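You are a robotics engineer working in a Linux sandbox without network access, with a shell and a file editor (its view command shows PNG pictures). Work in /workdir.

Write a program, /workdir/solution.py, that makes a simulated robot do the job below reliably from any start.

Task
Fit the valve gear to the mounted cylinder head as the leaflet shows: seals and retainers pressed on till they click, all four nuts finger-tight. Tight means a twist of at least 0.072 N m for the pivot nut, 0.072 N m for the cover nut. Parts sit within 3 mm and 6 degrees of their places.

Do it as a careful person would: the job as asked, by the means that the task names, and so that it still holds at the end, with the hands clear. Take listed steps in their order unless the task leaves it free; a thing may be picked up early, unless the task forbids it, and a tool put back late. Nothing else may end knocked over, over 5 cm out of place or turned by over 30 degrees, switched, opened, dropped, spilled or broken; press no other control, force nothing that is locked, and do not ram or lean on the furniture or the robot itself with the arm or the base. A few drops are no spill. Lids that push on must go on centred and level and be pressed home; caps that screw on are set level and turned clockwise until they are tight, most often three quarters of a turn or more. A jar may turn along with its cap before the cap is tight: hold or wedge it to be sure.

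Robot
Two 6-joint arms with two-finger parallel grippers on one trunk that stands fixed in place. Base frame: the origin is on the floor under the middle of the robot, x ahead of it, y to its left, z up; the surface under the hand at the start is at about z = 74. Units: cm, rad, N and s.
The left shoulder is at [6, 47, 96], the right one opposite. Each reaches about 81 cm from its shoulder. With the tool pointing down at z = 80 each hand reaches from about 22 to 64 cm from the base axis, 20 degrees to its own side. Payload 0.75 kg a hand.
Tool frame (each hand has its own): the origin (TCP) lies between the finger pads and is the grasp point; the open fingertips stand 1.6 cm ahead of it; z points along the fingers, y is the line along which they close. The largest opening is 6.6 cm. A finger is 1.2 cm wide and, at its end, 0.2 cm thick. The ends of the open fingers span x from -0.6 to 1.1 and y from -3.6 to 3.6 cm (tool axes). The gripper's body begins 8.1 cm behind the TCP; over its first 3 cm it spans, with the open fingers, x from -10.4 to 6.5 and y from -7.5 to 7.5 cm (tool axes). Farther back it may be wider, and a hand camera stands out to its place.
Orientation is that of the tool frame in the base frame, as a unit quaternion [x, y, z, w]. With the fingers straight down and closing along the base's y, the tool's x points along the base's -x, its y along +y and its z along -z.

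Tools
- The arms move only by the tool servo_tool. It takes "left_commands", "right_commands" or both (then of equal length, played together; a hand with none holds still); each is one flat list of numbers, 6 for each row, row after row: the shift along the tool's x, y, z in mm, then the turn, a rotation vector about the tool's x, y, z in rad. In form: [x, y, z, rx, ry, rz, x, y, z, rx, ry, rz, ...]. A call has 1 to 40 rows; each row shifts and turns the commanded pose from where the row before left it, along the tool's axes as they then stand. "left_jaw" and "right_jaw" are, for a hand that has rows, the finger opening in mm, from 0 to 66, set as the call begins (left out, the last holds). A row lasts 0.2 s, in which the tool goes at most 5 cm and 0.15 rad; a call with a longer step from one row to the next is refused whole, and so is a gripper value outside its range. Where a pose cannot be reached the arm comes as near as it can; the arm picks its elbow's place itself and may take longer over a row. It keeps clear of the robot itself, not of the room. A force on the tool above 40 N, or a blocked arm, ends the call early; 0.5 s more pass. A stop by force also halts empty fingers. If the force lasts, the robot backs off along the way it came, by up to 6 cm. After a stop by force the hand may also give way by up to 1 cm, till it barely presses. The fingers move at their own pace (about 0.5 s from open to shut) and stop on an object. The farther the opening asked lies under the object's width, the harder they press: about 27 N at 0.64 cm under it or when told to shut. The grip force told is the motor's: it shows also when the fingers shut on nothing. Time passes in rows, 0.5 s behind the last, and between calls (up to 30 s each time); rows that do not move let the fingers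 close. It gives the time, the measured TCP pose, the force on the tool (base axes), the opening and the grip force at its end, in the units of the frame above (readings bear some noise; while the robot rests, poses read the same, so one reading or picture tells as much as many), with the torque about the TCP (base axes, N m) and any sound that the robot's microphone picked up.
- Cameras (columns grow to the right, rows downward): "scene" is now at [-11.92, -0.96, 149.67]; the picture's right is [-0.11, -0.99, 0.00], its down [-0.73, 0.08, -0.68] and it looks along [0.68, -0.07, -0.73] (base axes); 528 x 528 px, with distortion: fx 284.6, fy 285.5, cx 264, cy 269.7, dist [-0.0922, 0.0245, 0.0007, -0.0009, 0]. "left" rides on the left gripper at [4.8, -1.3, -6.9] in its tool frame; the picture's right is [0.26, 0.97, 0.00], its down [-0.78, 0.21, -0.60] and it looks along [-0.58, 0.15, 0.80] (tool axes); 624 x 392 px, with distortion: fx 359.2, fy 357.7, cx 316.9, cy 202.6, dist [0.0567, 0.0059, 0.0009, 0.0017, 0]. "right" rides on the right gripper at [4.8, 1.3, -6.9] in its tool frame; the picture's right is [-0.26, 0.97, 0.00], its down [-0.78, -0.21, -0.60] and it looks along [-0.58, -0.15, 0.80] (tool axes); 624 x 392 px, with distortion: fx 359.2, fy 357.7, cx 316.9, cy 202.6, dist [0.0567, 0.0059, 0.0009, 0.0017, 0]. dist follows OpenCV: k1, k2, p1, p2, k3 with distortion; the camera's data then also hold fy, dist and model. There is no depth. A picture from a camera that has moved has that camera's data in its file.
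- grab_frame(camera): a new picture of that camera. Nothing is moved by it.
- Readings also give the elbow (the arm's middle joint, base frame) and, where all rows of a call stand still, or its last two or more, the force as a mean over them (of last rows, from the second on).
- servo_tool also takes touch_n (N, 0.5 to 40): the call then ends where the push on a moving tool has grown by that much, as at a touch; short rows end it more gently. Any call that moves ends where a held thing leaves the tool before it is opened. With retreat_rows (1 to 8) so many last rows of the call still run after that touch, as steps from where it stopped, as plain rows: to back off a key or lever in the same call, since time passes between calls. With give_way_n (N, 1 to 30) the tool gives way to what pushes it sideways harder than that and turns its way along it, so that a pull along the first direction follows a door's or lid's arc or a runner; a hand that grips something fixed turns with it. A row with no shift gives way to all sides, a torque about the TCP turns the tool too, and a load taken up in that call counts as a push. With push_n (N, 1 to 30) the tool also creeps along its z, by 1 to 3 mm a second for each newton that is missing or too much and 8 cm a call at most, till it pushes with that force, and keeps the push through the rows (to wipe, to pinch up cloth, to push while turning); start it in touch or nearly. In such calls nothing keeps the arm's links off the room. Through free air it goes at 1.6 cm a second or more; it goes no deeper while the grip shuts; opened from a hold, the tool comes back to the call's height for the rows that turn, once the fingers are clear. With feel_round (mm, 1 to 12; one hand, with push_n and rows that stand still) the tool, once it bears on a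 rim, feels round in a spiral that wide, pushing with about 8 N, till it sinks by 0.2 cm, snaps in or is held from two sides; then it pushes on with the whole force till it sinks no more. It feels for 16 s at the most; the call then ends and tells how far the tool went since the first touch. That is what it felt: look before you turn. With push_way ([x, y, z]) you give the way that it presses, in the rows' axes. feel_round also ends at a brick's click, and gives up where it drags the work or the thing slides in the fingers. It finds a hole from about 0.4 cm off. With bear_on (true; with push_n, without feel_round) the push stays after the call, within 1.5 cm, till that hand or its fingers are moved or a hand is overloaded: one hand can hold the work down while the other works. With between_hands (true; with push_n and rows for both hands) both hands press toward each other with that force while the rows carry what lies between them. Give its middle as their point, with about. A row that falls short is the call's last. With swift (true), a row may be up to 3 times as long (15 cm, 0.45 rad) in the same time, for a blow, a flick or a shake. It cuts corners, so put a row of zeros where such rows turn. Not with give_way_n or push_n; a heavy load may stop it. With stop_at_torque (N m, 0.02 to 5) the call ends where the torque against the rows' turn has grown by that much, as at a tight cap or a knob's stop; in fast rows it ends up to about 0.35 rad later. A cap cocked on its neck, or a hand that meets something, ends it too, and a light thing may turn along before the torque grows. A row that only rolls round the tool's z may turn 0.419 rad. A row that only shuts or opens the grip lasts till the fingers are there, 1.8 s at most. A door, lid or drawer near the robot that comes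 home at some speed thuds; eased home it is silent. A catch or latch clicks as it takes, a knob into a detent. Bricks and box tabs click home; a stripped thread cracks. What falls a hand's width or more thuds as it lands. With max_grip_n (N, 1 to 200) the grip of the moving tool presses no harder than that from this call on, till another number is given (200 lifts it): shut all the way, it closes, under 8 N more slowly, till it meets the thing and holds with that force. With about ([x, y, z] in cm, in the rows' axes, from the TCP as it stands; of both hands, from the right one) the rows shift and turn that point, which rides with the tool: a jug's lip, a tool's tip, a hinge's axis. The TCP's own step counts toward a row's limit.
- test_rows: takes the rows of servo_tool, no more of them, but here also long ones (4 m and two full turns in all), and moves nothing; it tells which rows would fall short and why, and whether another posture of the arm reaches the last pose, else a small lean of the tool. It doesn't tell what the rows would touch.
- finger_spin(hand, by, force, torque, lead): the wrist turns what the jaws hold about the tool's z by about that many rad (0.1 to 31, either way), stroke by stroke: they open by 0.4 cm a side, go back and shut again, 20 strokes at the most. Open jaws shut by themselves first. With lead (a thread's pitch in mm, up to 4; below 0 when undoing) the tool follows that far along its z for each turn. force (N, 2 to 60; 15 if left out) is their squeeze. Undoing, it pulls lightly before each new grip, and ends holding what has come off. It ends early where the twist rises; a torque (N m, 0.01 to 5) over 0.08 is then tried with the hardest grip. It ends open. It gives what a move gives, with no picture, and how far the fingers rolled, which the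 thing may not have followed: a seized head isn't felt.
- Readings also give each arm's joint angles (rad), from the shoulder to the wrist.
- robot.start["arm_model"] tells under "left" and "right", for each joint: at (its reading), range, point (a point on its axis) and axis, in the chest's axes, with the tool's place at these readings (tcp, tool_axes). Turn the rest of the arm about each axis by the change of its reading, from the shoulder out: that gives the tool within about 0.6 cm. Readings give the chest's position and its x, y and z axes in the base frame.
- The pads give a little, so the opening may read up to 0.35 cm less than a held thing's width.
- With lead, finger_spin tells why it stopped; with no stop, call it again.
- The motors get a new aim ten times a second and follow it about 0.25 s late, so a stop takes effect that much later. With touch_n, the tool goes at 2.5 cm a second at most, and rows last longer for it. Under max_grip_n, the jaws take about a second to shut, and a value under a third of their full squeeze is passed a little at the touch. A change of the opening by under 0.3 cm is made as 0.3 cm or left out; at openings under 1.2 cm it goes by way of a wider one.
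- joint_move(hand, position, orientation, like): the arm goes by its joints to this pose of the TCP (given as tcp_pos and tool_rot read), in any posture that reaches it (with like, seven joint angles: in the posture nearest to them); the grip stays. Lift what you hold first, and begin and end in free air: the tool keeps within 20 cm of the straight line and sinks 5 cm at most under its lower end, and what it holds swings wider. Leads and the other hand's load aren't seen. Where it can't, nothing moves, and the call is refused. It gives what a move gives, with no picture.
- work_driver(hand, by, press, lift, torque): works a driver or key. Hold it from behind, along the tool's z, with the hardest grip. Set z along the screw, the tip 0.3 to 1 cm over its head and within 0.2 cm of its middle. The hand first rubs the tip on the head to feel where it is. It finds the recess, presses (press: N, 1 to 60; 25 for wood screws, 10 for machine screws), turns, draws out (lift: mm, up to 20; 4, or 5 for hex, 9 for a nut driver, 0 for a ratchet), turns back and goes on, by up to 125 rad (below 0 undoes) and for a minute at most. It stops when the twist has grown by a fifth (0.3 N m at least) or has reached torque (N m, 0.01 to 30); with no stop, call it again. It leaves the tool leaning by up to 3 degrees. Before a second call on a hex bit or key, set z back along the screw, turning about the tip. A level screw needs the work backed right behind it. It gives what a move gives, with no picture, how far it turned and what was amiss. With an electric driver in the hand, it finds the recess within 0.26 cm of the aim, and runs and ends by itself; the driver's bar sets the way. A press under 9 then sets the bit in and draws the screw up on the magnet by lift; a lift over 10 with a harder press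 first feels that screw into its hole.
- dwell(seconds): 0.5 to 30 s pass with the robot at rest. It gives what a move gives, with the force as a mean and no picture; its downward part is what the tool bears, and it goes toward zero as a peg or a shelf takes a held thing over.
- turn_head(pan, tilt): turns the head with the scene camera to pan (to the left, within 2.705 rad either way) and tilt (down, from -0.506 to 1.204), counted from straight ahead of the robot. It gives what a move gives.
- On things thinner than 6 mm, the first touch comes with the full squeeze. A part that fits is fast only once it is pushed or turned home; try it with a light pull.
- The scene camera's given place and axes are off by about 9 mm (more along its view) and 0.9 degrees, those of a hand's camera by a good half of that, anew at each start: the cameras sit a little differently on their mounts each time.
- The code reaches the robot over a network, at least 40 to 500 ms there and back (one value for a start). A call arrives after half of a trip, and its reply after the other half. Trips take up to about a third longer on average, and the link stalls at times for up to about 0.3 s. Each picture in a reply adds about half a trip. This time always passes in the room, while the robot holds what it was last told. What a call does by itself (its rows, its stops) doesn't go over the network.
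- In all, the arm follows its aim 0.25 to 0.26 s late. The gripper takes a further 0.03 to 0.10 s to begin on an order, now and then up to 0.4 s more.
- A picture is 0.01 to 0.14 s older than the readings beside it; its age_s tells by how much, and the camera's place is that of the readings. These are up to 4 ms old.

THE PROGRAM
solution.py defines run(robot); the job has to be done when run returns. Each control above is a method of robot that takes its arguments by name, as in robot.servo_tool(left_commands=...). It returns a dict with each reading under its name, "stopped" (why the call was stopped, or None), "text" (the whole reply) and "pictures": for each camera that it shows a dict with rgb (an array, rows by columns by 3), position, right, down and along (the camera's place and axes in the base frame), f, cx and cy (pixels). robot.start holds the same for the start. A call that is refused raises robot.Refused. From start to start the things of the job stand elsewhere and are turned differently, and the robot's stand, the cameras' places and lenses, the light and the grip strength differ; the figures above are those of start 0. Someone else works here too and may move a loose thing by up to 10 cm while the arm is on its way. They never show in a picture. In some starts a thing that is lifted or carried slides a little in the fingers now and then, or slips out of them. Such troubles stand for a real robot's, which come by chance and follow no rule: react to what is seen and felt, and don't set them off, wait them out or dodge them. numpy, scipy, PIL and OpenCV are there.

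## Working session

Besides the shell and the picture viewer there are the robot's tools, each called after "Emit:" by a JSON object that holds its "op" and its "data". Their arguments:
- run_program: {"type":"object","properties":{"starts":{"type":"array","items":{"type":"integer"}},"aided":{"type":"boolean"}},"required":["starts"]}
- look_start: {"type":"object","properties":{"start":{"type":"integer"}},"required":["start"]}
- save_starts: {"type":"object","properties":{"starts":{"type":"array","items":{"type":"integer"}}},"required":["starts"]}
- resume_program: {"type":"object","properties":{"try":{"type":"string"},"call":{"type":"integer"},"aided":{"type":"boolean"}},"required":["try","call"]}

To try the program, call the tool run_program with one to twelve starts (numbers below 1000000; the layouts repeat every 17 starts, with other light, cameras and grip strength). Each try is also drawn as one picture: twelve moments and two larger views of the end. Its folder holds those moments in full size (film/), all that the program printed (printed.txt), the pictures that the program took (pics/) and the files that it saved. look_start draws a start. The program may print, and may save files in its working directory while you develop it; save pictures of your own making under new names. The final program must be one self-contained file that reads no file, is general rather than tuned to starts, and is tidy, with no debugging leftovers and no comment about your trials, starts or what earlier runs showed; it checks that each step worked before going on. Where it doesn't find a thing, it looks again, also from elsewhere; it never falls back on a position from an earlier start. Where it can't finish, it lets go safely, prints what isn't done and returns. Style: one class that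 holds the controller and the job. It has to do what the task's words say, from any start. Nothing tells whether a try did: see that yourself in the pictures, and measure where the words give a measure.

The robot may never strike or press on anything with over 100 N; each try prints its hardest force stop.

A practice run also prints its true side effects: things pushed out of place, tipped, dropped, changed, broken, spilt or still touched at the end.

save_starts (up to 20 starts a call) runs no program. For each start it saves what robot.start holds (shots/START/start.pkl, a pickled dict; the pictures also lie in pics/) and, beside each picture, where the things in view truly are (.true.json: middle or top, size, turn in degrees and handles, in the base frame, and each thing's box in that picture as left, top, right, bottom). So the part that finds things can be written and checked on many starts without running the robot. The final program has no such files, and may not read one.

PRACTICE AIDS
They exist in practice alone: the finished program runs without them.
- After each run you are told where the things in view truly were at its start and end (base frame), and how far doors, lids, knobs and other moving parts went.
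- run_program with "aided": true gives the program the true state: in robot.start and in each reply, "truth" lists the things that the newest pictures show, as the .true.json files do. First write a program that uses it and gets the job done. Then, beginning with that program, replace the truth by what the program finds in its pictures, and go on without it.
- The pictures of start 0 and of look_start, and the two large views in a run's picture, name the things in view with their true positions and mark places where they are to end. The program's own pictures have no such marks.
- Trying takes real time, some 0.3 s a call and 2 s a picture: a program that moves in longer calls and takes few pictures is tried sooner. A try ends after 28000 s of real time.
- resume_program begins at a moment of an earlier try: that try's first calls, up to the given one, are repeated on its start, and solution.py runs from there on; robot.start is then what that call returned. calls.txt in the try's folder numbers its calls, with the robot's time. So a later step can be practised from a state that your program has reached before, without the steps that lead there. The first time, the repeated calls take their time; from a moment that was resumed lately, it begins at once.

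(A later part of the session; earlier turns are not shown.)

```bash
cd /workdir; cat src/g_plan.py
```

```text
    # ----------------------------------------------------------------------- planning

    def clearance(self, tool, opening, skip=None, load=None, limit=1.5):
        """How far the hand, and a (shape, pose in the hand) that it carries, keep from the things, table and trunk."""
        x, _, z = apply(tool, self.shell).T
        gap = min(limit, z.min() - TABLE - 0.6, np.maximum(x - TRUNK[0], z - TRUNK[1]).min())
        hand = fingers_form(round(min(opening, 6.6), 1), True)
        for form, place in [(hand, tool)] + ([(load[0], tool @ load[1])] if load else []):
            back, middle = inv(place), apply(place, form.centre)
            low = apply(place, form.corners)[:, 2].min()
            for thing in self.things:
                centre = apply(thing.pose, thing.form.centre)
                if thing is not skip and norm(centre - middle) < form.radius + thing.form.radius + limit:
                    cloud = self.clouds[thing.name]
                    cloud = cloud[cloud @ thing.pose[2, :3] > low - thing.pose[2, 3] - limit - 1]
                    gap = gap_to(form, apply(back @ thing.pose, cloud), gap)
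        return gap

    def strain(self, arm, *tools):
        """How ill a pose, and those that follow it in one motion, suit the arm; infinite out of reach."""
        worst, last = 0.0, None
        for tool in tools:
            q = self.joints_for(arm, tool)
            if (q is None or q[2] < 0.42 or q[4] < 0.2 or abs(q[5]) > 2.98
                    or (last is not None and np.abs(q - last).max() > 1.6)):
                return math.inf
            cost = (3 * (max(0.8 - q[2], 0) / 0.4) ** 2 + max(0.55 - q[4], 0) * 3 + max(abs(q[5]) - 2.8, 0) * 5
                    + 0.3 * abs(q[3]))
            worst, last = max(worst, cost if last is None else 0.6 * cost), q
        return worst

    @staticmethod
    def holds_of(name):
        """All the ways to hold a part: the tool's pose in its frame, and the pose, maybe askew, in which it is taken."""
        holds = []
        for (x, y, z, heading, width, cost), tilt, over in itertools.product(grips_of(name), np.arange(0, 51, 5) * DEG, (0, 1)):
            z = z if name == "gasket" else max(z, 0.56 * math.sin(tilt) + (0.2 if name == "cover nut" else 0.1))
            slant = abs(tilt - 30 * DEG) if over else tilt + 30 * DEG
            for skew in np.array([0, -15, 15, -30, 30] if x and PERIOD[name] > math.pi else [0]) * DEG:
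                holds.append(Record(place=hand_pose([x, y, z], heading, tilt, over), width=width,
                                    take=hand_pose([x, y, z], heading + skew, tilt, over),
                                    kind=(x, y, heading, over, round(tilt / (20 * DEG))),
                                    span=width / math.cos(skew) + 2.2 * abs(math.tan(skew)), slant=(slant / (30 * DEG)) ** 2,
                                    cost=cost + tilt + 4 * max(tilt - 35 * DEG, 0) + 7 * abs(skew)))
        return holds

    @staticmethod
    def turns_of(place, period):
        """The poses in which a thing of this symmetry looks as it does at the place."""
        step = period or 10 * DEG
        return [place @ pose(yaw=step * k) for k in range(round(2 * math.pi / step))]

    @staticmethod
    def dip_of(tool, opening):
        """By how much a pose has to be raised to keep the fingertips off the table."""
        return max(TABLE + 0.04 - apply(tool, fingers_form(round(opening, 1)).corners)[:, 2].min(), 0.0)

    @staticmethod
    def rise_of(thing):
        """How far a thing has to be lifted to come free."""
        if thing.seat:
            return max(TABLE + thing.seat.entry + 1.0 - thing.pose[2, 3], 1.8)
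        return 3.4 if thing.base else 1.8

    def stand_off(self, arm, tool, skip):
        """A pose behind and above a grasp from which the camera sees the thing, or None."""
        for back, up in ((5, 2), (4, 4), (6, 0.5), (2, 6), (3, 1.5)):
            place = shifted(tool, up * UP - back * tool[:3, 2])
            if self.strain(arm, tool, place) < math.inf and all(
                    self.clearance(blend(shifted(tool, 1.2 * UP), place, share), 2.5 + share, skip) > 0.4 for share in (1, 0.5)):
                return place
        return None

    def reach_cost(self, arm, thing, place, grip, width, least=0.14):
        """The cost of taking or leaving a thing at this place, with the tool at the pose grip in its frame."""
        dip = self.dip_of(place @ grip, width)
        tool, things = shifted(place @ grip, dip * UP), self.things
        self.things = [Record(**{**vars(thing), "pose": place})]
        own = self.clearance(tool, width + 0.7, limit=0.3)
        self.things = things
        if own < least - 0.02 or dip > 0.4:
            return math.inf
        gap = min(self.clearance(shifted(tool, up * UP), width + 0.9, thing) for up in (0, 1.2))
        if gap < least or self.stand_off(arm, tool, thing) is None:
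            return math.inf
        return 1.5 * max(1.2 - gap, 0) ** 2 + 3 * (0.3 - own) + 12 * dip

    def depth_for(self, place, grip, width, spot, thing=None):
        """How low the hand can take a part toward its seat, and the hand's least clearance on the way."""
        lowest, least, z, step = math.inf, 0.6, spot.entry + 1, 0.6
        while step > 0.1 and lowest > spot.leave:
            gap = self.clearance(shifted(place, (z - spot.place[2, 3]) * UP) @ grip, width + 0.4, thing, limit=0.6)
            if gap >= 0.14:
                lowest, least = z, min(least, gap)
            elif lowest == math.inf:
                break
            else:
                step /= 2
            z = max(lowest - step, spot.leave)
        return lowest, least

    def seat_cost(self, hold, place, spot, thing):
        lowest, least = self.depth_for(place, hold.place, hold.width, spot, thing)
        if lowest > max(min(spot.entry - 1.2, spot.gates[-1] - 0.4), spot.leave + 0.01):
            return math.inf
        for angle in (20, 40, 60) if "nut" in spot.name else ():
            turned = place @ pose(UP * (spot.leave - spot.place[2, 3]), -angle * DEG) @ hold.place
            least = min(least, self.clearance(turned, hold.width + 0.8, thing, limit=0.6))
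        return 0.6 * (lowest - spot.leave) + 2 * (0.6 - least) if least >= 0.14 else math.inf

    def choices(self, arm, grip, places, moves=(), rise=0.0):
        """Rows of (strain, pose), best first, for the places that the arm reaches, also after moves or a rise."""
        tools = np.array([move @ grip for move in (np.eye(4), *moves)])
        rows = [(self.strain(arm, *(place @ tools), *[shifted(place @ grip, rise * UP)] * bool(rise)), place) for place in places]
        return sorted([row for row in rows if row[0] < math.inf], key=lambda row: row[0])

    @staticmethod
    def cheapest(rows, extra):
        """The row of (cost, choice) that is best once a further, slowly reckoned cost is added."""
        best = (math.inf, None)
        for cost, choice in rows:
            if cost >= best[0] - 0.05:
                break
            best = min(best, (cost + extra(choice), choice), key=lambda row: row[0])
        return best

    @staticmethod
    def ranked(ways, rough, exact, count):
        """The best rows of (exact cost, way); a way's rough cost is no higher and quick to reckon."""
        rows = []
        for way in sorted(ways, key=rough):
            if rough(way) == math.inf or (len(rows) >= count and rough(way) > rows[count - 1][0]):
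                break
            rows = sorted(rows + [(exact(way), way)], key=lambda row: row[0])
        return [row for row in rows[:count] if row[0] < math.inf]

    def ways_for(self, thing):
        """For each arm and hold, the poses of the thing in which the arm reaches it."""
        starts = self.turns_of(thing.pose, PERIOD[thing.name])
        ways = [Record(arm=arm, hold=hold, take=None, taking=self.choices(arm, hold.take, starts, rise=self.rise_of(thing)))
                for arm in self.arms for hold in self.holds_of(thing.name)]
        for way in ways:
            way.hold.cost += 1.5 * self.shunned[way.arm.name, way.hold.kind]
            way.rough_take = way.taking[0][0] + way.hold.cost if way.taking else math.inf
        return ways

    def take_cost(self, thing, way):
        way.take = way.take or self.cheapest(way.taking,
                                             lambda at: self.reach_cost(way.arm, thing, at, way.hold.take, way.hold.span))
        return way.take[0] + way.hold.cost

    def takers(self, thing, ways, count):
        return self.ranked(ways, lambda way: way.rough_take, lambda way: self.take_cost(thing, way), count)

    def plan_carry(self, thing, spot, direct=True):
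        """How to take a thing on toward its seat: straight there, or first to a better place on the table."""
        ends, ways = self.turns_of(self.head.pose @ spot.place, spot.period), self.ways_for(thing)
        turns = [pose(UP, -angle * DEG) for angle in (30, 60) if "nut" in thing.name]
        fine = 0.1 if thing.name in ("gasket", "cover", "pivot nut", "cover nut") else 0.6
        for way in ways:
            way.fit, way.fitting = None, self.choices(way.arm, way.hold.place, ends, turns, spot.entry + 1.3 - spot.place[2, 3])
            way.rough_fit = way.fitting[0][0] + fine * way.hold.slant if way.fitting else math.inf

        def fit_cost(way):
            way.fit = way.fit or self.cheapest(way.fitting, lambda at: self.seat_cost(way.hold, at, spot, thing))
            return way.fit[0] + fine * way.hold.slant

        plan = None
        for cost, way in self.ranked(ways * direct, lambda w: w.rough_take + w.rough_fit,
                                     lambda w: self.take_cost(thing, w) + fit_cost(w), 1):
            plan = Record(cost=cost, arm=way.arm, hold=way.hold, start=way.take[1], end=way.fit[1], final=True)
        if plan and (plan.cost < 4.5 or thing.name == "gasket"):
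            return plan
        sides = [[way for way in ways if way.arm is arm] for arm in self.arms]
        takers = [row for side in sides for row in self.takers(thing, side, 10)]
        fitters = [row for side in sides * bool(takers)
                   for row in self.ranked(side, lambda w: w.rough_fit + w.hold.cost, lambda w: fit_cost(w) + w.hold.cost, 7)]
        return self.plan_stop(thing, takers, fitters, plan) if fitters else plan

    def plan_stop(self, thing, takers, fitters, plan):
        """Improves on a plan, if it can, by setting the thing down where a better hold can take it over."""
        rows = []
        for turns in self.free_poses(thing):
            legs = [sorted([(cost + strain, (way, at)) for cost, way in ways
                            for strain, at in self.choices(way.arm, way.hold.place, turns)[:3]], key=lambda leg: leg[0])
                    for ways in (takers, fitters)]
            if all(legs):
                rows.append((legs[0][0][0] + legs[1][0][0] + 2.5, legs))
        for rough, legs in sorted(rows, key=lambda row: row[0])[:80]:
            if plan and rough > plan.cost - 0.3:
                break
            best = [self.cheapest(side[:6], lambda leg: self.reach_cost(leg[0].arm, thing, leg[1], leg[0].hold.place,
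                                                                        leg[0].hold.width)) for side in legs]
            cost = best[0][0] + best[1][0] + 2.5
            if cost < (plan.cost if plan else math.inf):
                way, end = best[0][1]
                plan = Record(cost=cost, arm=way.arm, hold=way.hold, start=way.take[1], end=end, final=False)
        return plan

    def free_poses(self, thing, count=11):
        """Ways to stand a thing on roomy places of the bench, each as the poses in which it looks the same."""
        taken = np.vstack([apply(other.pose, self.clouds[other.name][::5]) for other in self.things if other is not thing])
        taken[:, 2] = TABLE + 0.1
        radius, rows, chosen = np.linalg.norm(thing.form.corners[:, :2], axis=1).max(), [], []
        for x, y in itertools.product(np.arange(radius - 23, 10, 1.5), np.arange(radius - 38, 38 - radius, 2)):
            place = apply(self.head.pose, [x, y, 0]) * [1, 1, 0] + TABLE * UP
            room = np.linalg.norm(taken - place, axis=1).min() - 0.75 * radius
            if room > 0.8 and max(-x, abs(y) - 5) > 9 + 0.7 * radius:
                rows.append((min(room, 4.0) - 0.08 * abs(place[1]) - 0.1 * abs(place[0] - 37), place))
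        for _, place in sorted(rows, key=lambda row: -row[0]):
            if len(chosen) < count and all(norm(place - other) > 4 for other in chosen):
                chosen.append(place)
        poses = [pose(place, yaw) for place in chosen for yaw in np.arange(0, PERIOD[thing.name] or 1e-3, 15 * DEG)]
        return [self.turns_of(place, PERIOD[thing.name] or 20 * DEG) for place in poses
                if gap_to(thing.form, apply(inv(place), taken), 1.0) > 0.8]

    def plan_strokes(self, spot, width):
        """The arm, the hand's tilt and the range of headings for turning a nut on its stud."""
        best, tips = (math.inf, None), apply(self.head.pose @ spot.place, [0, 0, 0.6])
        for arm, tilt, over in itertools.product(self.arms, np.arange(0, 46, 5) * DEG, (0, 1)):
            headings = bearing(tips - arm.links.shoulder) + np.arange(120, -121, -15) * DEG
            costs = np.array([max(self.strain(arm, hand_pose(tips + up * UP, heading, tilt, over)) for up in (0, 1))
                              for heading in headings])
            if np.sum(costs < math.inf) < 5 or tilt + costs.min() > best[0]:
                continue
            for k in np.flatnonzero(costs < math.inf):
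                room = self.clearance(hand_pose(tips, headings[k], tilt, over), width + 0.9, spot.part, limit=0.8)
                costs[k] += 4 * (0.8 - room) if room > 0.2 else math.inf
            for steps, extra in ((8, 0.0), (4, 1.0)):
                for k in range(len(headings) - steps):
                    joints = [self.joints_for(arm, hand_pose(tips, heading, tilt, over)) for heading in headings[k:k + steps + 1]]
                    cost = costs[k:k + steps + 1].max() + extra + tilt + 0.5 * over
                    if cost < best[0] and np.abs(np.diff(joints, axis=0)).max() < 0.8:
                        best = (cost, Record(arm=arm, tilt=tilt, over=over, first=headings[k], last=headings[k + steps]))
        if best[1] is None:
            raise Trouble(f"no hand can turn the {spot.name}")
        return best[1]

    def travel(self, arm, goal, opening=None):
        """Takes the hand to a pose through free air, over whatever stands between."""
        for other in self.arms:
            if other is not arm and not other.parked:
                self.park(other)
        end = None if goal is None else self.joints_for(arm, goal)
        if end is None:
            raise Trouble("a pose is out of reach")
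        self.swing(arm, end, opening)

    def swing(self, arm, end, opening=None):
        held = arm.holds
        skip, load = (held.thing, (held.thing.form, held.place)) if held else (None, None)
        width = max(arm.opening, opening or 0)

        def gap(q):
            return self.clearance(self.tool(arm, q), width, skip, load, 2.0)

        def raised(q, height):
            tool = self.tool(arm, q)
            rise = max(height - tool[2, 3], 0) / norm((tool[:3, 3] - arm.links.shoulder)[:2])
            return q - [0, min(rise, 0.5), 0, 0, -0.5 * min(rise, 0.5, arm.links.limits[4, 1] - 0.1 - q[4]), 0]

        far = norm(self.tool(arm, end)[:3, 3] - self.tool(arm)[:3, 3]) > 8 or np.abs(end - arm.q).max() > 0.5
        hang = held.thing.form.radius if held else 0
        needs, best = (gap(arm.q), gap(end)), (-math.inf, None)
        for height in TABLE + np.array([9 + hang if far else 0, 13, 17, 21, 25, 30, 35]):
            path = [arm.q, raised(arm.q, height), raised(end, height), end]
            counts = [int(np.abs(b - a).max() / 0.03) + 1 for a, b in zip(path, path[1:])]
            samples = np.vstack([np.linspace(a, b, n + 1)[1:] for a, b, n in zip(path, path[1:], counts)])
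            worst = math.inf
            for q in samples[np.random.default_rng(0).permutation(len(samples))]:
                need = min(1.5, *(0.7 * have + 12 * np.abs(q - at).max() for have, at in zip(needs, (arm.q, end))))
                worst = min(worst, gap(q) - need)
                if worst < min(best[0], 0):
                    break
            best = max(best, (worst, samples), key=lambda row: row[0])
            if worst >= 0:
                break
        if not arm.synced and needs[0] > 1.9:
            self.sync(arm)
        self.glide(arm, best[1], 4.0 if far else 2.0, opening=opening)

    def park(self, arm):
        self.swing(arm, self.joints_for(arm, pose([27, 44 * arm.side, 108], axes=tool_axes(0, 0, 0))))
        arm.parked = True
```

```bash
cd /workdir; cat src/h_act.py src/j_job.py
```

```text
    # ---------------------------------------------------------------- taking and leaving

    def aim_at(self, arm, point, distance, heading, tilt, over):
        """The tool's pose at which its camera has the point at this distance, just past the fingertips."""
        axes = tool_axes(heading, tilt, over)
        way = axes @ arm.mount[:3, :3] @ unit(np.array([0, 0.12, 1]))
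        return pose(point - way * distance - axes @ arm.mount[:3, 3], axes=axes)

    def widest(self, tool, width, thing):
        """The widest useful opening that keeps the fingers off the neighbours."""
        spares = (2.4, 1.8, 1.3)
        return width + next((spare for spare in spares if self.clearance(tool, width + spare, thing) > 0.6), 0.9)

    def locate(self, arm, thing, around=0.0):
        """Sights a thing from close by, a rod with its stand, and also what stands so far around it."""
        view, target = self.look(arm), thing.base or thing
        if thing.base:
            target.form = stand_form([rod.offset[1, 3] for rod in self.things if rod.base is target])
        if not self.sight(view, target, 0.65 * usual_score(target.name)):
            self.forget(target)
            self.lost_at = thing.pose[:3, 3]
            raise Trouble(f"the {thing.name} is no longer where it was")
        for other in self.things:
            apart = norm((other.pose - thing.pose)[:2, 3]) - other.form.radius
            if other is not target and not other.base and other.name != "leaflet" and apart < around:
                self.sight(view, other, 0.8 * usual_score(other.name))

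    def pick(self, thing, plan):
        """Closes in on a thing by sight, takes it and lifts it."""
        arm, hold = plan.arm, plan.hold
        grip = inv(thing.pose) @ plan.start @ hold.take

        def grasp(rise=0.0):
            return shifted(thing.pose @ grip, (rise + self.dip_of(thing.pose @ grip, hold.span)) * UP)

        self.travel(arm, self.stand_off(arm, grasp(), thing), max(hold.span + 2, 3.5))
        self.locate(arm, thing, 4 + thing.form.radius)
        aside = step_between(self.tool(arm), grasp())
        if norm(aside[3:]) > 12 * DEG or self.reach_cost(arm, thing, thing.pose, grip, hold.span, 0.06) == math.inf:
            raise Trouble(f"the {thing.name} lies otherwise than it seemed from afar")
        self.slide(arm, grasp(1.3), opening=self.widest(grasp(), hold.span, thing))
        self.locate(arm, thing)
        self.slide(arm, grasp(0.4), speed=0.6)
        self.settle(arm, grasp(), across=0.08, height=0.06, turned=0.8 * DEG)
        self.grip(arm, 0, 5, max_grip_n=SQUEEZE.get(thing.name, 200))
        self.note("gripped", thing.name, arm.opening, arm.squeeze)
        self.forget(thing)
        if abs(arm.opening - hold.width) > 0.4:
            self.grip(arm, hold.span + 0.9)
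            self.things.append(self.new_thing(thing.name, thing.pose, 1.0))
            raise Trouble(f"the fingers missed the {thing.name}")
        tool, tip = self.tool(arm), pose([0, 0, 1.4])
        slip = np.kron(np.eye(2), tool[:3, :3].T) @ step_between(tool @ tip, thing.pose @ grip @ tip) * [1, 0, 1, 0, 1, 0]
        arm.holds = Record(thing=thing, hold=hold, place=nudged(tip, slip) @ inv(tip) @ inv(hold.place))
        self.slide(arm, shifted(tool, self.rise_of(thing) * UP), speed=0.7, free=False)

    def back_off(self, arm, rise=1.5):
        """Draws the empty hand up and back from where it worked."""
        tool, best = self.tool(arm), (-math.inf, None)
        for up, back in ((rise + 1, 3), (rise + 3, 0), (1, rise + 3), (rise + 1, 1), (0, rise + 2), (1, 1)):
            goal = shifted(tool, up * UP - back * tool[:3, 2])
            path = self.line(arm, [goal])
            if path is not None:
                room = min(self.clearance(blend(tool, goal, share), arm.opening, limit=0.6) for share in (0.2, 0.4, 0.7, 1))
                best = max(best, (room + 0.01 * (up + back), path), key=lambda row: row[0])
        self.glide(arm, best[1] or [arm.q - [0, 0.06, 0, 0, 0, 0]], 1.2, free=False)

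    def in_hand(self, view):
        """Finds how the held thing lies between the fingers; tells whether the picture shows it."""
        held, best = view.arm.holds, None
        tool, scale = self.tool(view.arm, view.q), min(held.thing.form.radius, 2)
        held.thing.pose = tool @ held.place
        carry = carried_to(held.thing.pose[:3, 3], apply(tool, [0, 0, 1.4]))
        for shift, swing in ((0.1, 1.5), (0.4, 6.0), (0.5, 15.0)):
            spread = np.r_[shift, 0.03, shift, np.array([0.5, swing, 0.5]) * DEG * scale]
            found = self.search(view, held.thing, carry @ spread_along(tool, spread) @ carry.T)
            if best is None or found.score > best.score + 0.08:
                best = found
            if best.score > (0.6 if swing < 2 else 0.5) and best.surprise < 3:
                break
        if best.score > 0.35:
            held.place = inv(tool) @ best.pose
        return best.score > 0.35

    def sight_head(self, view):
        """The head's pose as this view shows it, past the thing in the hand."""
        held = view.arm.holds
        if held:
            view.held = [view.held[0], (held.thing.form, inv(view.arm.mount) @ held.place)]
        found = self.sight(view, self.head, 0.3)
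        view.held = view.held[:1]
        return found.pose if found else self.head.pose

    def let_go(self, arm, spare=0.7):
        held, arm.holds = arm.holds, None
        self.grip(arm, held.hold.width + spare)

    def set_down(self, arm, place):
        """Stands the held thing on the table."""
        held = arm.holds

        def goal(rise):
            tool = shifted(place, rise * UP) @ inv(held.place)
            return shifted(tool, self.dip_of(tool, held.hold.width) * UP)

        self.travel(arm, goal(2.0))
        self.in_hand(self.look(arm))
        self.slide(arm, goal(0.4), speed=0.6)
        self.slide(arm, goal(-0.1), speed=0.2, free=False)
        self.let_go(arm, 0.9)
        self.things.append(self.new_thing(held.thing.name, place, 0.5))
        self.back_off(arm)

    def put_aside(self, arm):
        """Stands the held thing on a free place of the bench, however it now lies in the fingers."""
        held = arm.holds
        self.in_hand(self.look(arm))
        rows = [(strain + 0.03 * norm((place - held.thing.pose)[:2, 3]), place) for turns in self.free_poses(held.thing)
                for strain, place in self.choices(arm, inv(held.place), turns, rise=2.0)[:3]]
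        _, place = self.cheapest(sorted(rows, key=lambda row: row[0]),
                                 lambda at: self.reach_cost(arm, held.thing, at, inv(held.place), held.hold.width, -0.3))
        if place is None:
            raise Trouble(f"there is no place for the {held.thing.name}")
        self.set_down(arm, place)

    # ------------------------------------------------------------------------- fitting

    @staticmethod
    def goal(arm, z, aside=(0, 0), yaw=0.0):
        """The tool's pose at which the held part stands over its seat at this height."""
        held = arm.holds
        return held.head @ shifted(held.seated, [*aside, z - held.seated[2, 3]]) @ pose(yaw=yaw) @ inv(held.place)

    def height(self, arm):
        return (inv(arm.holds.head) @ self.tool(arm) @ arm.holds.place)[2, 3]

    def take_aim(self, arm):
        view = self.look(arm)
        if not self.in_hand(view):
            raise Trouble(f"the {arm.holds.thing.name} does not show between the fingers")
        arm.holds.head = self.sight_head(view)

    def leave_on(self, spot, offset):
        """Notes that a seat now has a part, which has this pose in the head's frame."""
        self.forget(spot.part)
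        spot.part = self.new_thing(spot.name, self.head.pose @ offset)
        spot.part.seat, spot.part.base, spot.part.offset = spot, self.head, offset
        self.things.append(spot.part)

    def pass_gate(self, arm, gate, depth, tight):
        """Eases the held part past a stud's tip, a step or a hole's rim; tells whether it went."""
        for attempt in range(8):
            aside = level(attempt * 2.4)[:2] * 0.06 * math.sqrt(max(attempt - 1, 0))
            self.slide(arm, self.goal(arm, gate + 0.35, aside), speed=0.5, free=not tight)
            self.settle(arm, self.goal(arm, gate + 0.2, aside), across=0.05, height=0.15, point=arm.holds.place[:3, 3], tries=4)
            self.state(arm, "over %.2f" % gate)
            if attempt or tight:
                self.wiggle(arm, self.goal(arm, gate - 0.25, aside), 0.09, 4)
            else:
                self.slide(arm, self.goal(arm, gate - 0.15, aside), speed=0.15, free=False)
            self.slide(arm, self.goal(arm, gate - depth, aside), speed=0.15, free=False)
            self.take_aim(arm)
            self.state(arm, "past")
            if self.height(arm) < gate - 0.6 * depth:
                return True
            self.slide(arm, self.goal(arm, gate + 0.6), speed=0.5, free=False)
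            self.take_aim(arm)
        return False

    def bring_over(self, arm, spot, end):
        """Carries the held part to just above what leads it to its seat."""
        held = arm.holds
        held.head, held.seated = self.head.pose, inv(self.head.pose) @ end
        self.travel(arm, self.goal(arm, spot.entry + 1.3))
        self.take_aim(arm)
        self.slide(arm, self.goal(arm, spot.entry + 0.7), speed=0.6)
        self.take_aim(arm)

    def put_on(self, arm, spot, end):
        """Leads the held part down to its seat, or as near to it as the fingers can go, and lets go."""
        held = arm.holds
        self.bring_over(arm, spot, end)
        lowest = self.depth_for(self.head.pose @ held.seated, inv(held.place), held.hold.width - 0.2, spot)[0]
        if lowest > spot.gates[-1]:
            raise Trouble(f"the {spot.name} has shifted too far in the fingers")
        lowest = min(lowest, spot.gates[-1] - 0.55)
        self.sounds.clear()
        for gate in spot.gates:
            if not self.pass_gate(arm, gate, 0.55, gate != spot.entry):
                raise Trouble(f"the {spot.name} does not go on")
        while self.height(arm) > lowest + 0.25:
            was = self.height(arm)
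            self.slide(arm, self.goal(arm, max(was - 1.0, lowest)), speed=0.25, free=False)
            self.state(arm, "down")
            if was - self.height(arm) < 0.4 * min(was - lowest, 1.0):
                break
        self.let_go(arm)
        self.leave_on(spot, held.seated)
        spot.arm, spot.axes = arm, self.tool(arm)[:3, :3]
        if spot.name in PRESSED:
            self.press_home(spot, held.head)
        self.back_off(arm, 3)

    @staticmethod
    def pressing_pose(spot, head, z):
        """The tool's pose with its fingertips on a part that stands at this height, and their point that bears on it."""
        corner = np.array([np.clip(-4 * spot.axes[2, 0], -0.5, 0.5), 0, 1.6])
        return pose(apply(head, [*spot.place[:2, 3], z + PRESSED[spot.name][0]]) - spot.axes @ corner, axes=spot.axes), corner

    def press_home(self, spot, head):
        """Presses a part down with both fingertips, harder and harder, till it clicks."""
        arm, (top, corner) = spot.arm, self.pressing_pose(spot, head, spot.place[2, 3])
        self.slide(arm, self.pressing_pose(spot, head, spot.entry + 0.5)[0], speed=0.6, free=False)
        self.grip(arm, PRESSED[spot.name][1], 5)
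        self.slide(arm, shifted(top, 0.6 * UP), speed=0.3, free=False)
        self.settle(arm, shifted(top, 0.4 * UP), across=0.07, height=0.2, point=corner, tries=3, free=False)
        self.slide(arm, top, speed=0.2, free=False)
        for force in (5, 10, 15, 20, 25, 30):
            if self.clicked() or not self.slide(arm, top, push=-force * UP):
                break
            self.note("    press", force, (apply(self.tool(arm), corner) - apply(top, corner)) * 10, arm.force, arm.opening)
        spot.done, spot.efforts = self.clicked(), spot.efforts + 1
        self.slide(arm, shifted(top, 0.5 * UP), speed=0.3, free=False)

    def clicked(self):
        return "snap" in self.sounds or "click" in self.sounds

    def press_again(self, spot):
        self.travel(spot.arm, self.pressing_pose(spot, self.head.pose, spot.entry + 1.5)[0], 3.0)
        self.press_home(spot, self.sight_head(self.look(spot.arm)))
        self.back_off(spot.arm, 3)

    # ---------------------------------------------------------------------------- nuts

    def start_nut(self, arm, spot, end):
        """Sets the held nut on its stud and turns it till the thread holds it against a light pull."""
        held = arm.holds
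        self.bring_over(arm, spot, end)
        for attempt in range(8):
            aside = level(attempt * 2.4)[:2] * 0.06 * math.sqrt(max(attempt - 1, 0))
            self.slide(arm, self.goal(arm, spot.entry + 0.35, aside), speed=0.5)
            self.settle(arm, self.goal(arm, spot.entry + 0.2, aside), across=0.04, height=0.15, point=held.place[:3, 3])
            self.wiggle(arm, self.goal(arm, spot.leave - 0.2, aside), 0.07 if attempt else 0.03, 3)
            self.state(arm, "on")
            self.slide(arm, *(self.goal(arm, spot.leave - 0.25, aside, -angle * DEG) for angle in range(10, 61, 10)),
                       speed=2.5, free=False)
            self.state(arm, "turned")
            self.slide(arm, self.goal(arm, spot.leave + 0.55, aside, -60 * DEG), speed=0.15, free=False)
            self.take_aim(arm)
            self.state(arm, "pulled")
            if self.height(arm) < spot.leave + 0.27:
                self.slide(arm, self.goal(arm, spot.leave, aside, -60 * DEG), speed=0.3, free=False)
                self.let_go(arm, 0.9)
                self.leave_on(spot, shifted(held.seated, (spot.leave - spot.place[2, 3]) * UP) @ pose(yaw=-60 * DEG))
                self.back_off(arm, 1.0)
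                return
            self.slide(arm, *(self.goal(arm, spot.entry + 0.8, yaw=-angle * DEG) for angle in range(60, -1, -10)), speed=3)
            self.take_aim(arm)
        raise Trouble(f"the {spot.name} does not take the thread")

    def tighten(self, spot):
        """Turns a started nut stroke by stroke, till it stands still and its corners force a firm grip apart."""
        nut, (*_, flats, width, _) = spot.part, grips_of(spot.name)[0]
        plan = self.plan_strokes(spot, width)
        arm, head, z = plan.arm, self.head.pose, nut.offset[2, 3]
        self.note("STROKES", arm.name, np.degrees([plan.tilt, plan.first, plan.last]), plan.over)

        def at(heading, rise=0.0):
            return hand_pose(apply(head, [*spot.place[:2, 3], z + 0.6 + rise]), heading, plan.tilt, plan.over)

        def swing_to(heading, **options):
            now = plan.first + wrap(yaw_of(self.tool(arm) @ inv(at(plan.first))) + 1) - 1
            headings = np.linspace(now, heading, int(abs(heading - now) / (8 * DEG)) + 2)[1:]
            self.slide(arm, *map(at, headings), speed=4, free=False, **options)
            return arm.opening

        first, doubtful = plan.first - (plan.first - yaw_of(nut.pose) - flats + 5 * DEG) % (60 * DEG) + 5 * DEG, False
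        self.travel(arm, at(first, 1.6), width + 1.1)
        head = self.sight_head(self.look(arm))
        self.slide(arm, at(first), speed=0.5)
        for stroke in range(60):
            self.settle(arm, at(first), across=0.12, height=0.15, turned=3 * DEG, tries=3, free=False)
            stops = [first - angle * DEG for angle in ((2, 15, 30, 45) if doubtful else (25,))]
            stops = [heading for heading in stops if heading > plan.last] + [plan.last]
            widths = [swing_to(stops[0], opening=0, pause=6, max_grip_n=24 if doubtful else 16), *map(swing_to, stops[1:])]
            self.grip(arm, width + 1.0, 2)
            if doubtful or max(widths) > width + 0.03 or stroke % 6 == 0:
                self.note("   stroke", stroke, np.array(widths), z, arm.force)
            if min(widths) < width - 0.4:
                raise Trouble(f"the fingers came off the {spot.name}")
            if doubtful and np.max(widths - np.minimum.accumulate(widths)) > 0.07:
                spot.efforts += 1
                break
            doubtful, first = max(widths) > width + 0.03, plan.first
            z = max(z - PITCH * (stops[0] - plan.last + 25 * DEG) / (2 * math.pi), spot.place[2, 3])
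            swing_to(first)
        self.leave_on(spot, shifted(nut.offset, (z - nut.offset[2, 3]) * UP))
        self.back_off(arm, 2)

    # ------------------------------------------------------------------------- checking

    def side_views(self, thing):
        """Rows of (arm, tool pose) from which a thing's height on the head shows, the best first."""
        point, rows = apply(thing.pose, [0, 0, thing.form.corners[:, 2].max() - 0.5]), []
        for arm, swerve, tilt, distance in itertools.product(self.arms, np.arange(-1.2, 1.3, 0.4), (5, 20), (16, 21)):
            heading = bearing(point - arm.links.shoulder) + swerve
            tool = self.aim_at(arm, point, distance + thing.form.radius, heading, tilt * DEG, 0)
            if self.strain(arm, tool) < 3 and self.clearance(tool, 6.6) >= 1.5:
                view = Record(**{**vars(arm.view), "pose": tool @ arm.mount, "held": [(fingers_form(6.6), inv(arm.mount))]})
                edge = outline(view, thing.form, thing.pose, self.blockers(view, thing))
                turning = np.abs(self.joints_for(arm, tool) - arm.q).max()
                rows.append((edge.weights @ np.abs(edge.jacobian[:, 2]) * (0.3 if arm.parked else 1 - 0.1 * turning), arm, tool))
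        chosen = []
        for _, arm, tool in sorted(rows, key=lambda row: -row[0]):
            if all(norm(step_between(tool, other)[3:]) > 0.7 for _, other in chosen):
                chosen.append((arm, tool))
        return chosen

    def inspect(self, spot):
        """Looks at a seat from the side; its part's pose in the head's frame, seated or caught higher up, or None."""
        thing, best = spot.part, None
        seated = pose(spot.place[:3, 3], yaw_of(thing.offset))
        spread = [0.1, 0.1, 0.15, 0.05, 0.05, 0.1 if PERIOD[spot.name] else 0.001]
        for count, (arm, tool) in enumerate(self.side_views(thing)[:3]):
            self.travel(arm, tool, 6.6)
            view = self.look(arm)
            head, others = self.sight_head(view), self.blockers(view, thing)
            self.read_colours(view)
            fits = [fit(view, thing.form, head @ seated @ pose(rise * UP, yaw), spread, others, reach=4, tries=8)
                    for rise in np.arange(0, spot.entry + 0.3 - spot.place[2, 3], 0.3)
                    for yaw in (np.arange(4) * 15 * DEG if "nut" in spot.name else (0,))]
            for found in fits:
                found.offset = inv(head) @ found.pose
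                found.sure = found.score * self.tinted(view, spot.name, found.pose, others)
                found.sure += 0.05 * self.is_seated(spot, found.offset)
            found = max(fits, key=lambda f: f.sure)
            self.inspected(view, spot, head, fits, found)
            best = found if best is None or found.sure > best.sure else best
            if best.sure > (0.55 if self.is_seated(spot, best.offset) or count or "nut" in spot.name else 0.9):
                break
        return best.offset if best and best.sure > 0.35 else None

    def tinted(self, view, name, place, others):
        """Up to 1, how well the pixels in which a part should show have its tint."""
        if name not in LOOKS or LOOKS[name][0] == "steel":
            return 1.0
        points = apply(place, self.clouds[name][::3])
        u, v = np.round(project(view, points[sees(view, points, [(self.forms[name], place), *others])])).astype(int).T
        return min(0.4 + swell(view.tints[LOOKS[name][0]], 1)[v, u].sum() / (len(u) + 1) / LOOKS[name][1], 1.0)

    @staticmethod
    def is_seated(spot, offset):
        miss = step_between(spot.place, offset)
        turned = abs(wrap(yaw_of(offset), spot.period)) if spot.period else 0
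        return bool(norm(miss[:2]) < 0.25 and abs(miss[2]) < 0.3 and lean_of(offset) < 5.5 * DEG and turned < 4.5 * DEG)

    # -------------------------------------------------------------------------- the work

    def carry(self, thing, spot, plan):
        self.show_plan(plan, thing)
        self.tried = (plan.arm.name, plan.hold.kind)
        self.pick(thing, plan)
        if not plan.final:
            self.set_down(plan.arm, plan.end)
        elif "nut" in spot.name:
            self.start_nut(plan.arm, spot, plan.end)
        else:
            self.put_on(plan.arm, spot, plan.end)

    def fetch(self, spot):
        """Takes a part from the bench a step on toward its seat."""
        self.seek(spot.name)
        things = sorted(self.loose(spot.name), key=lambda thing: -thing.sure)[:self.needed()[spot.name]]
        for thing in sorted(things, key=lambda thing: -thing.pose[1, 3] * spot.place[1, 3]):
            plan = self.plan_carry(thing, spot)
            if plan:
                return self.carry(thing, spot, plan)
        raise Trouble(f"no hand can take the {spot.name}")

    def check(self, spot):
        """Inspects the part on a seat, and does what is still needed to get it home."""
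        offset = self.inspect(spot)
        if offset is None:
            self.lost_at = spot.part.pose[:3, 3]
            self.forget(spot.part)
            raise Trouble(f"the {spot.name} is not on its seat")
        self.leave_on(spot, offset)
        if self.is_seated(spot, offset) and spot.efforts >= ("nut" in spot.name) + 2 * (spot.name in PRESSED):
            spot.done = True
        elif "nut" in spot.name:
            self.tighten(spot)
        elif spot.name in PRESSED:
            self.press_again(spot)
        else:
            spot.part.base, spot.part.spread = None, np.array([0.3, 0.3, 0.3, 0.06, 0.06, spot.part.spread[5]])
            plan = self.plan_carry(spot.part, spot)
            if plan is None:
                raise Trouble(f"the {spot.name} is caught where no hand can take it")
            self.carry(spot.part, spot, plan)

    def recover(self, spot):
        """After a setback, frees the hands: what is still held goes back on the bench."""
        for arm in (arm for arm in self.arms if not arm.parked):
            held = arm.holds
            self.call("dwell", seconds=1.0)
            if held:
                offset = inv(self.head.pose) @ self.tool(arm) @ held.place
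                over_seat = norm((offset - spot.place)[:2, 3]) < 1.2
                if arm.opening > 0.4 * held.hold.width:
                    rise = (spot.entry + 1.3 if over_seat else 3.4) - offset[2, 3]
                    self.slide(arm, shifted(self.tool(arm), max(rise, 0.1) * UP), speed=0.5, free=False)
                    self.put_aside(arm)
                    continue
                arm.holds, self.lost_at = None, apply(self.head.pose, offset[:3, 3])
                if over_seat:
                    self.leave_on(spot, pose(spot.place[:3, 3], yaw_of(offset)))
            elif arm.squeeze > 3 and arm.opening > 0.2:
                self.grip(arm, arm.opening + 0.9)
            if self.clearance(self.tool(arm), arm.opening) < 1.5 or self.tool(arm)[2, 3] < TABLE + 5:
                self.back_off(arm)

    def install(self, spot):
        """Gets a part home on its seat, meeting whatever goes wrong on the way."""
        self.shunned.clear()
        upset = False
        for _ in range(24):
            try:
                self.tried = None
                (self.recover if upset else self.check if spot.part else self.fetch)(spot)
                upset = False
            except Trouble as trouble:
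                print(f"{trouble}; trying again")
                self.note("TROUBLE", trouble)
                self.shunned[self.tried] += self.lost_at is None and "left the fingers" not in str(trouble)
                upset = True
            if spot.done and not upset:
                return
        raise Trouble(f"the {spot.name} could not be fitted")

    def work(self):
        self.get_ready()
        self.survey()
        for spot in self.seats:
            self.install(spot)
        for arm in self.arms:
            self.park(arm)
```

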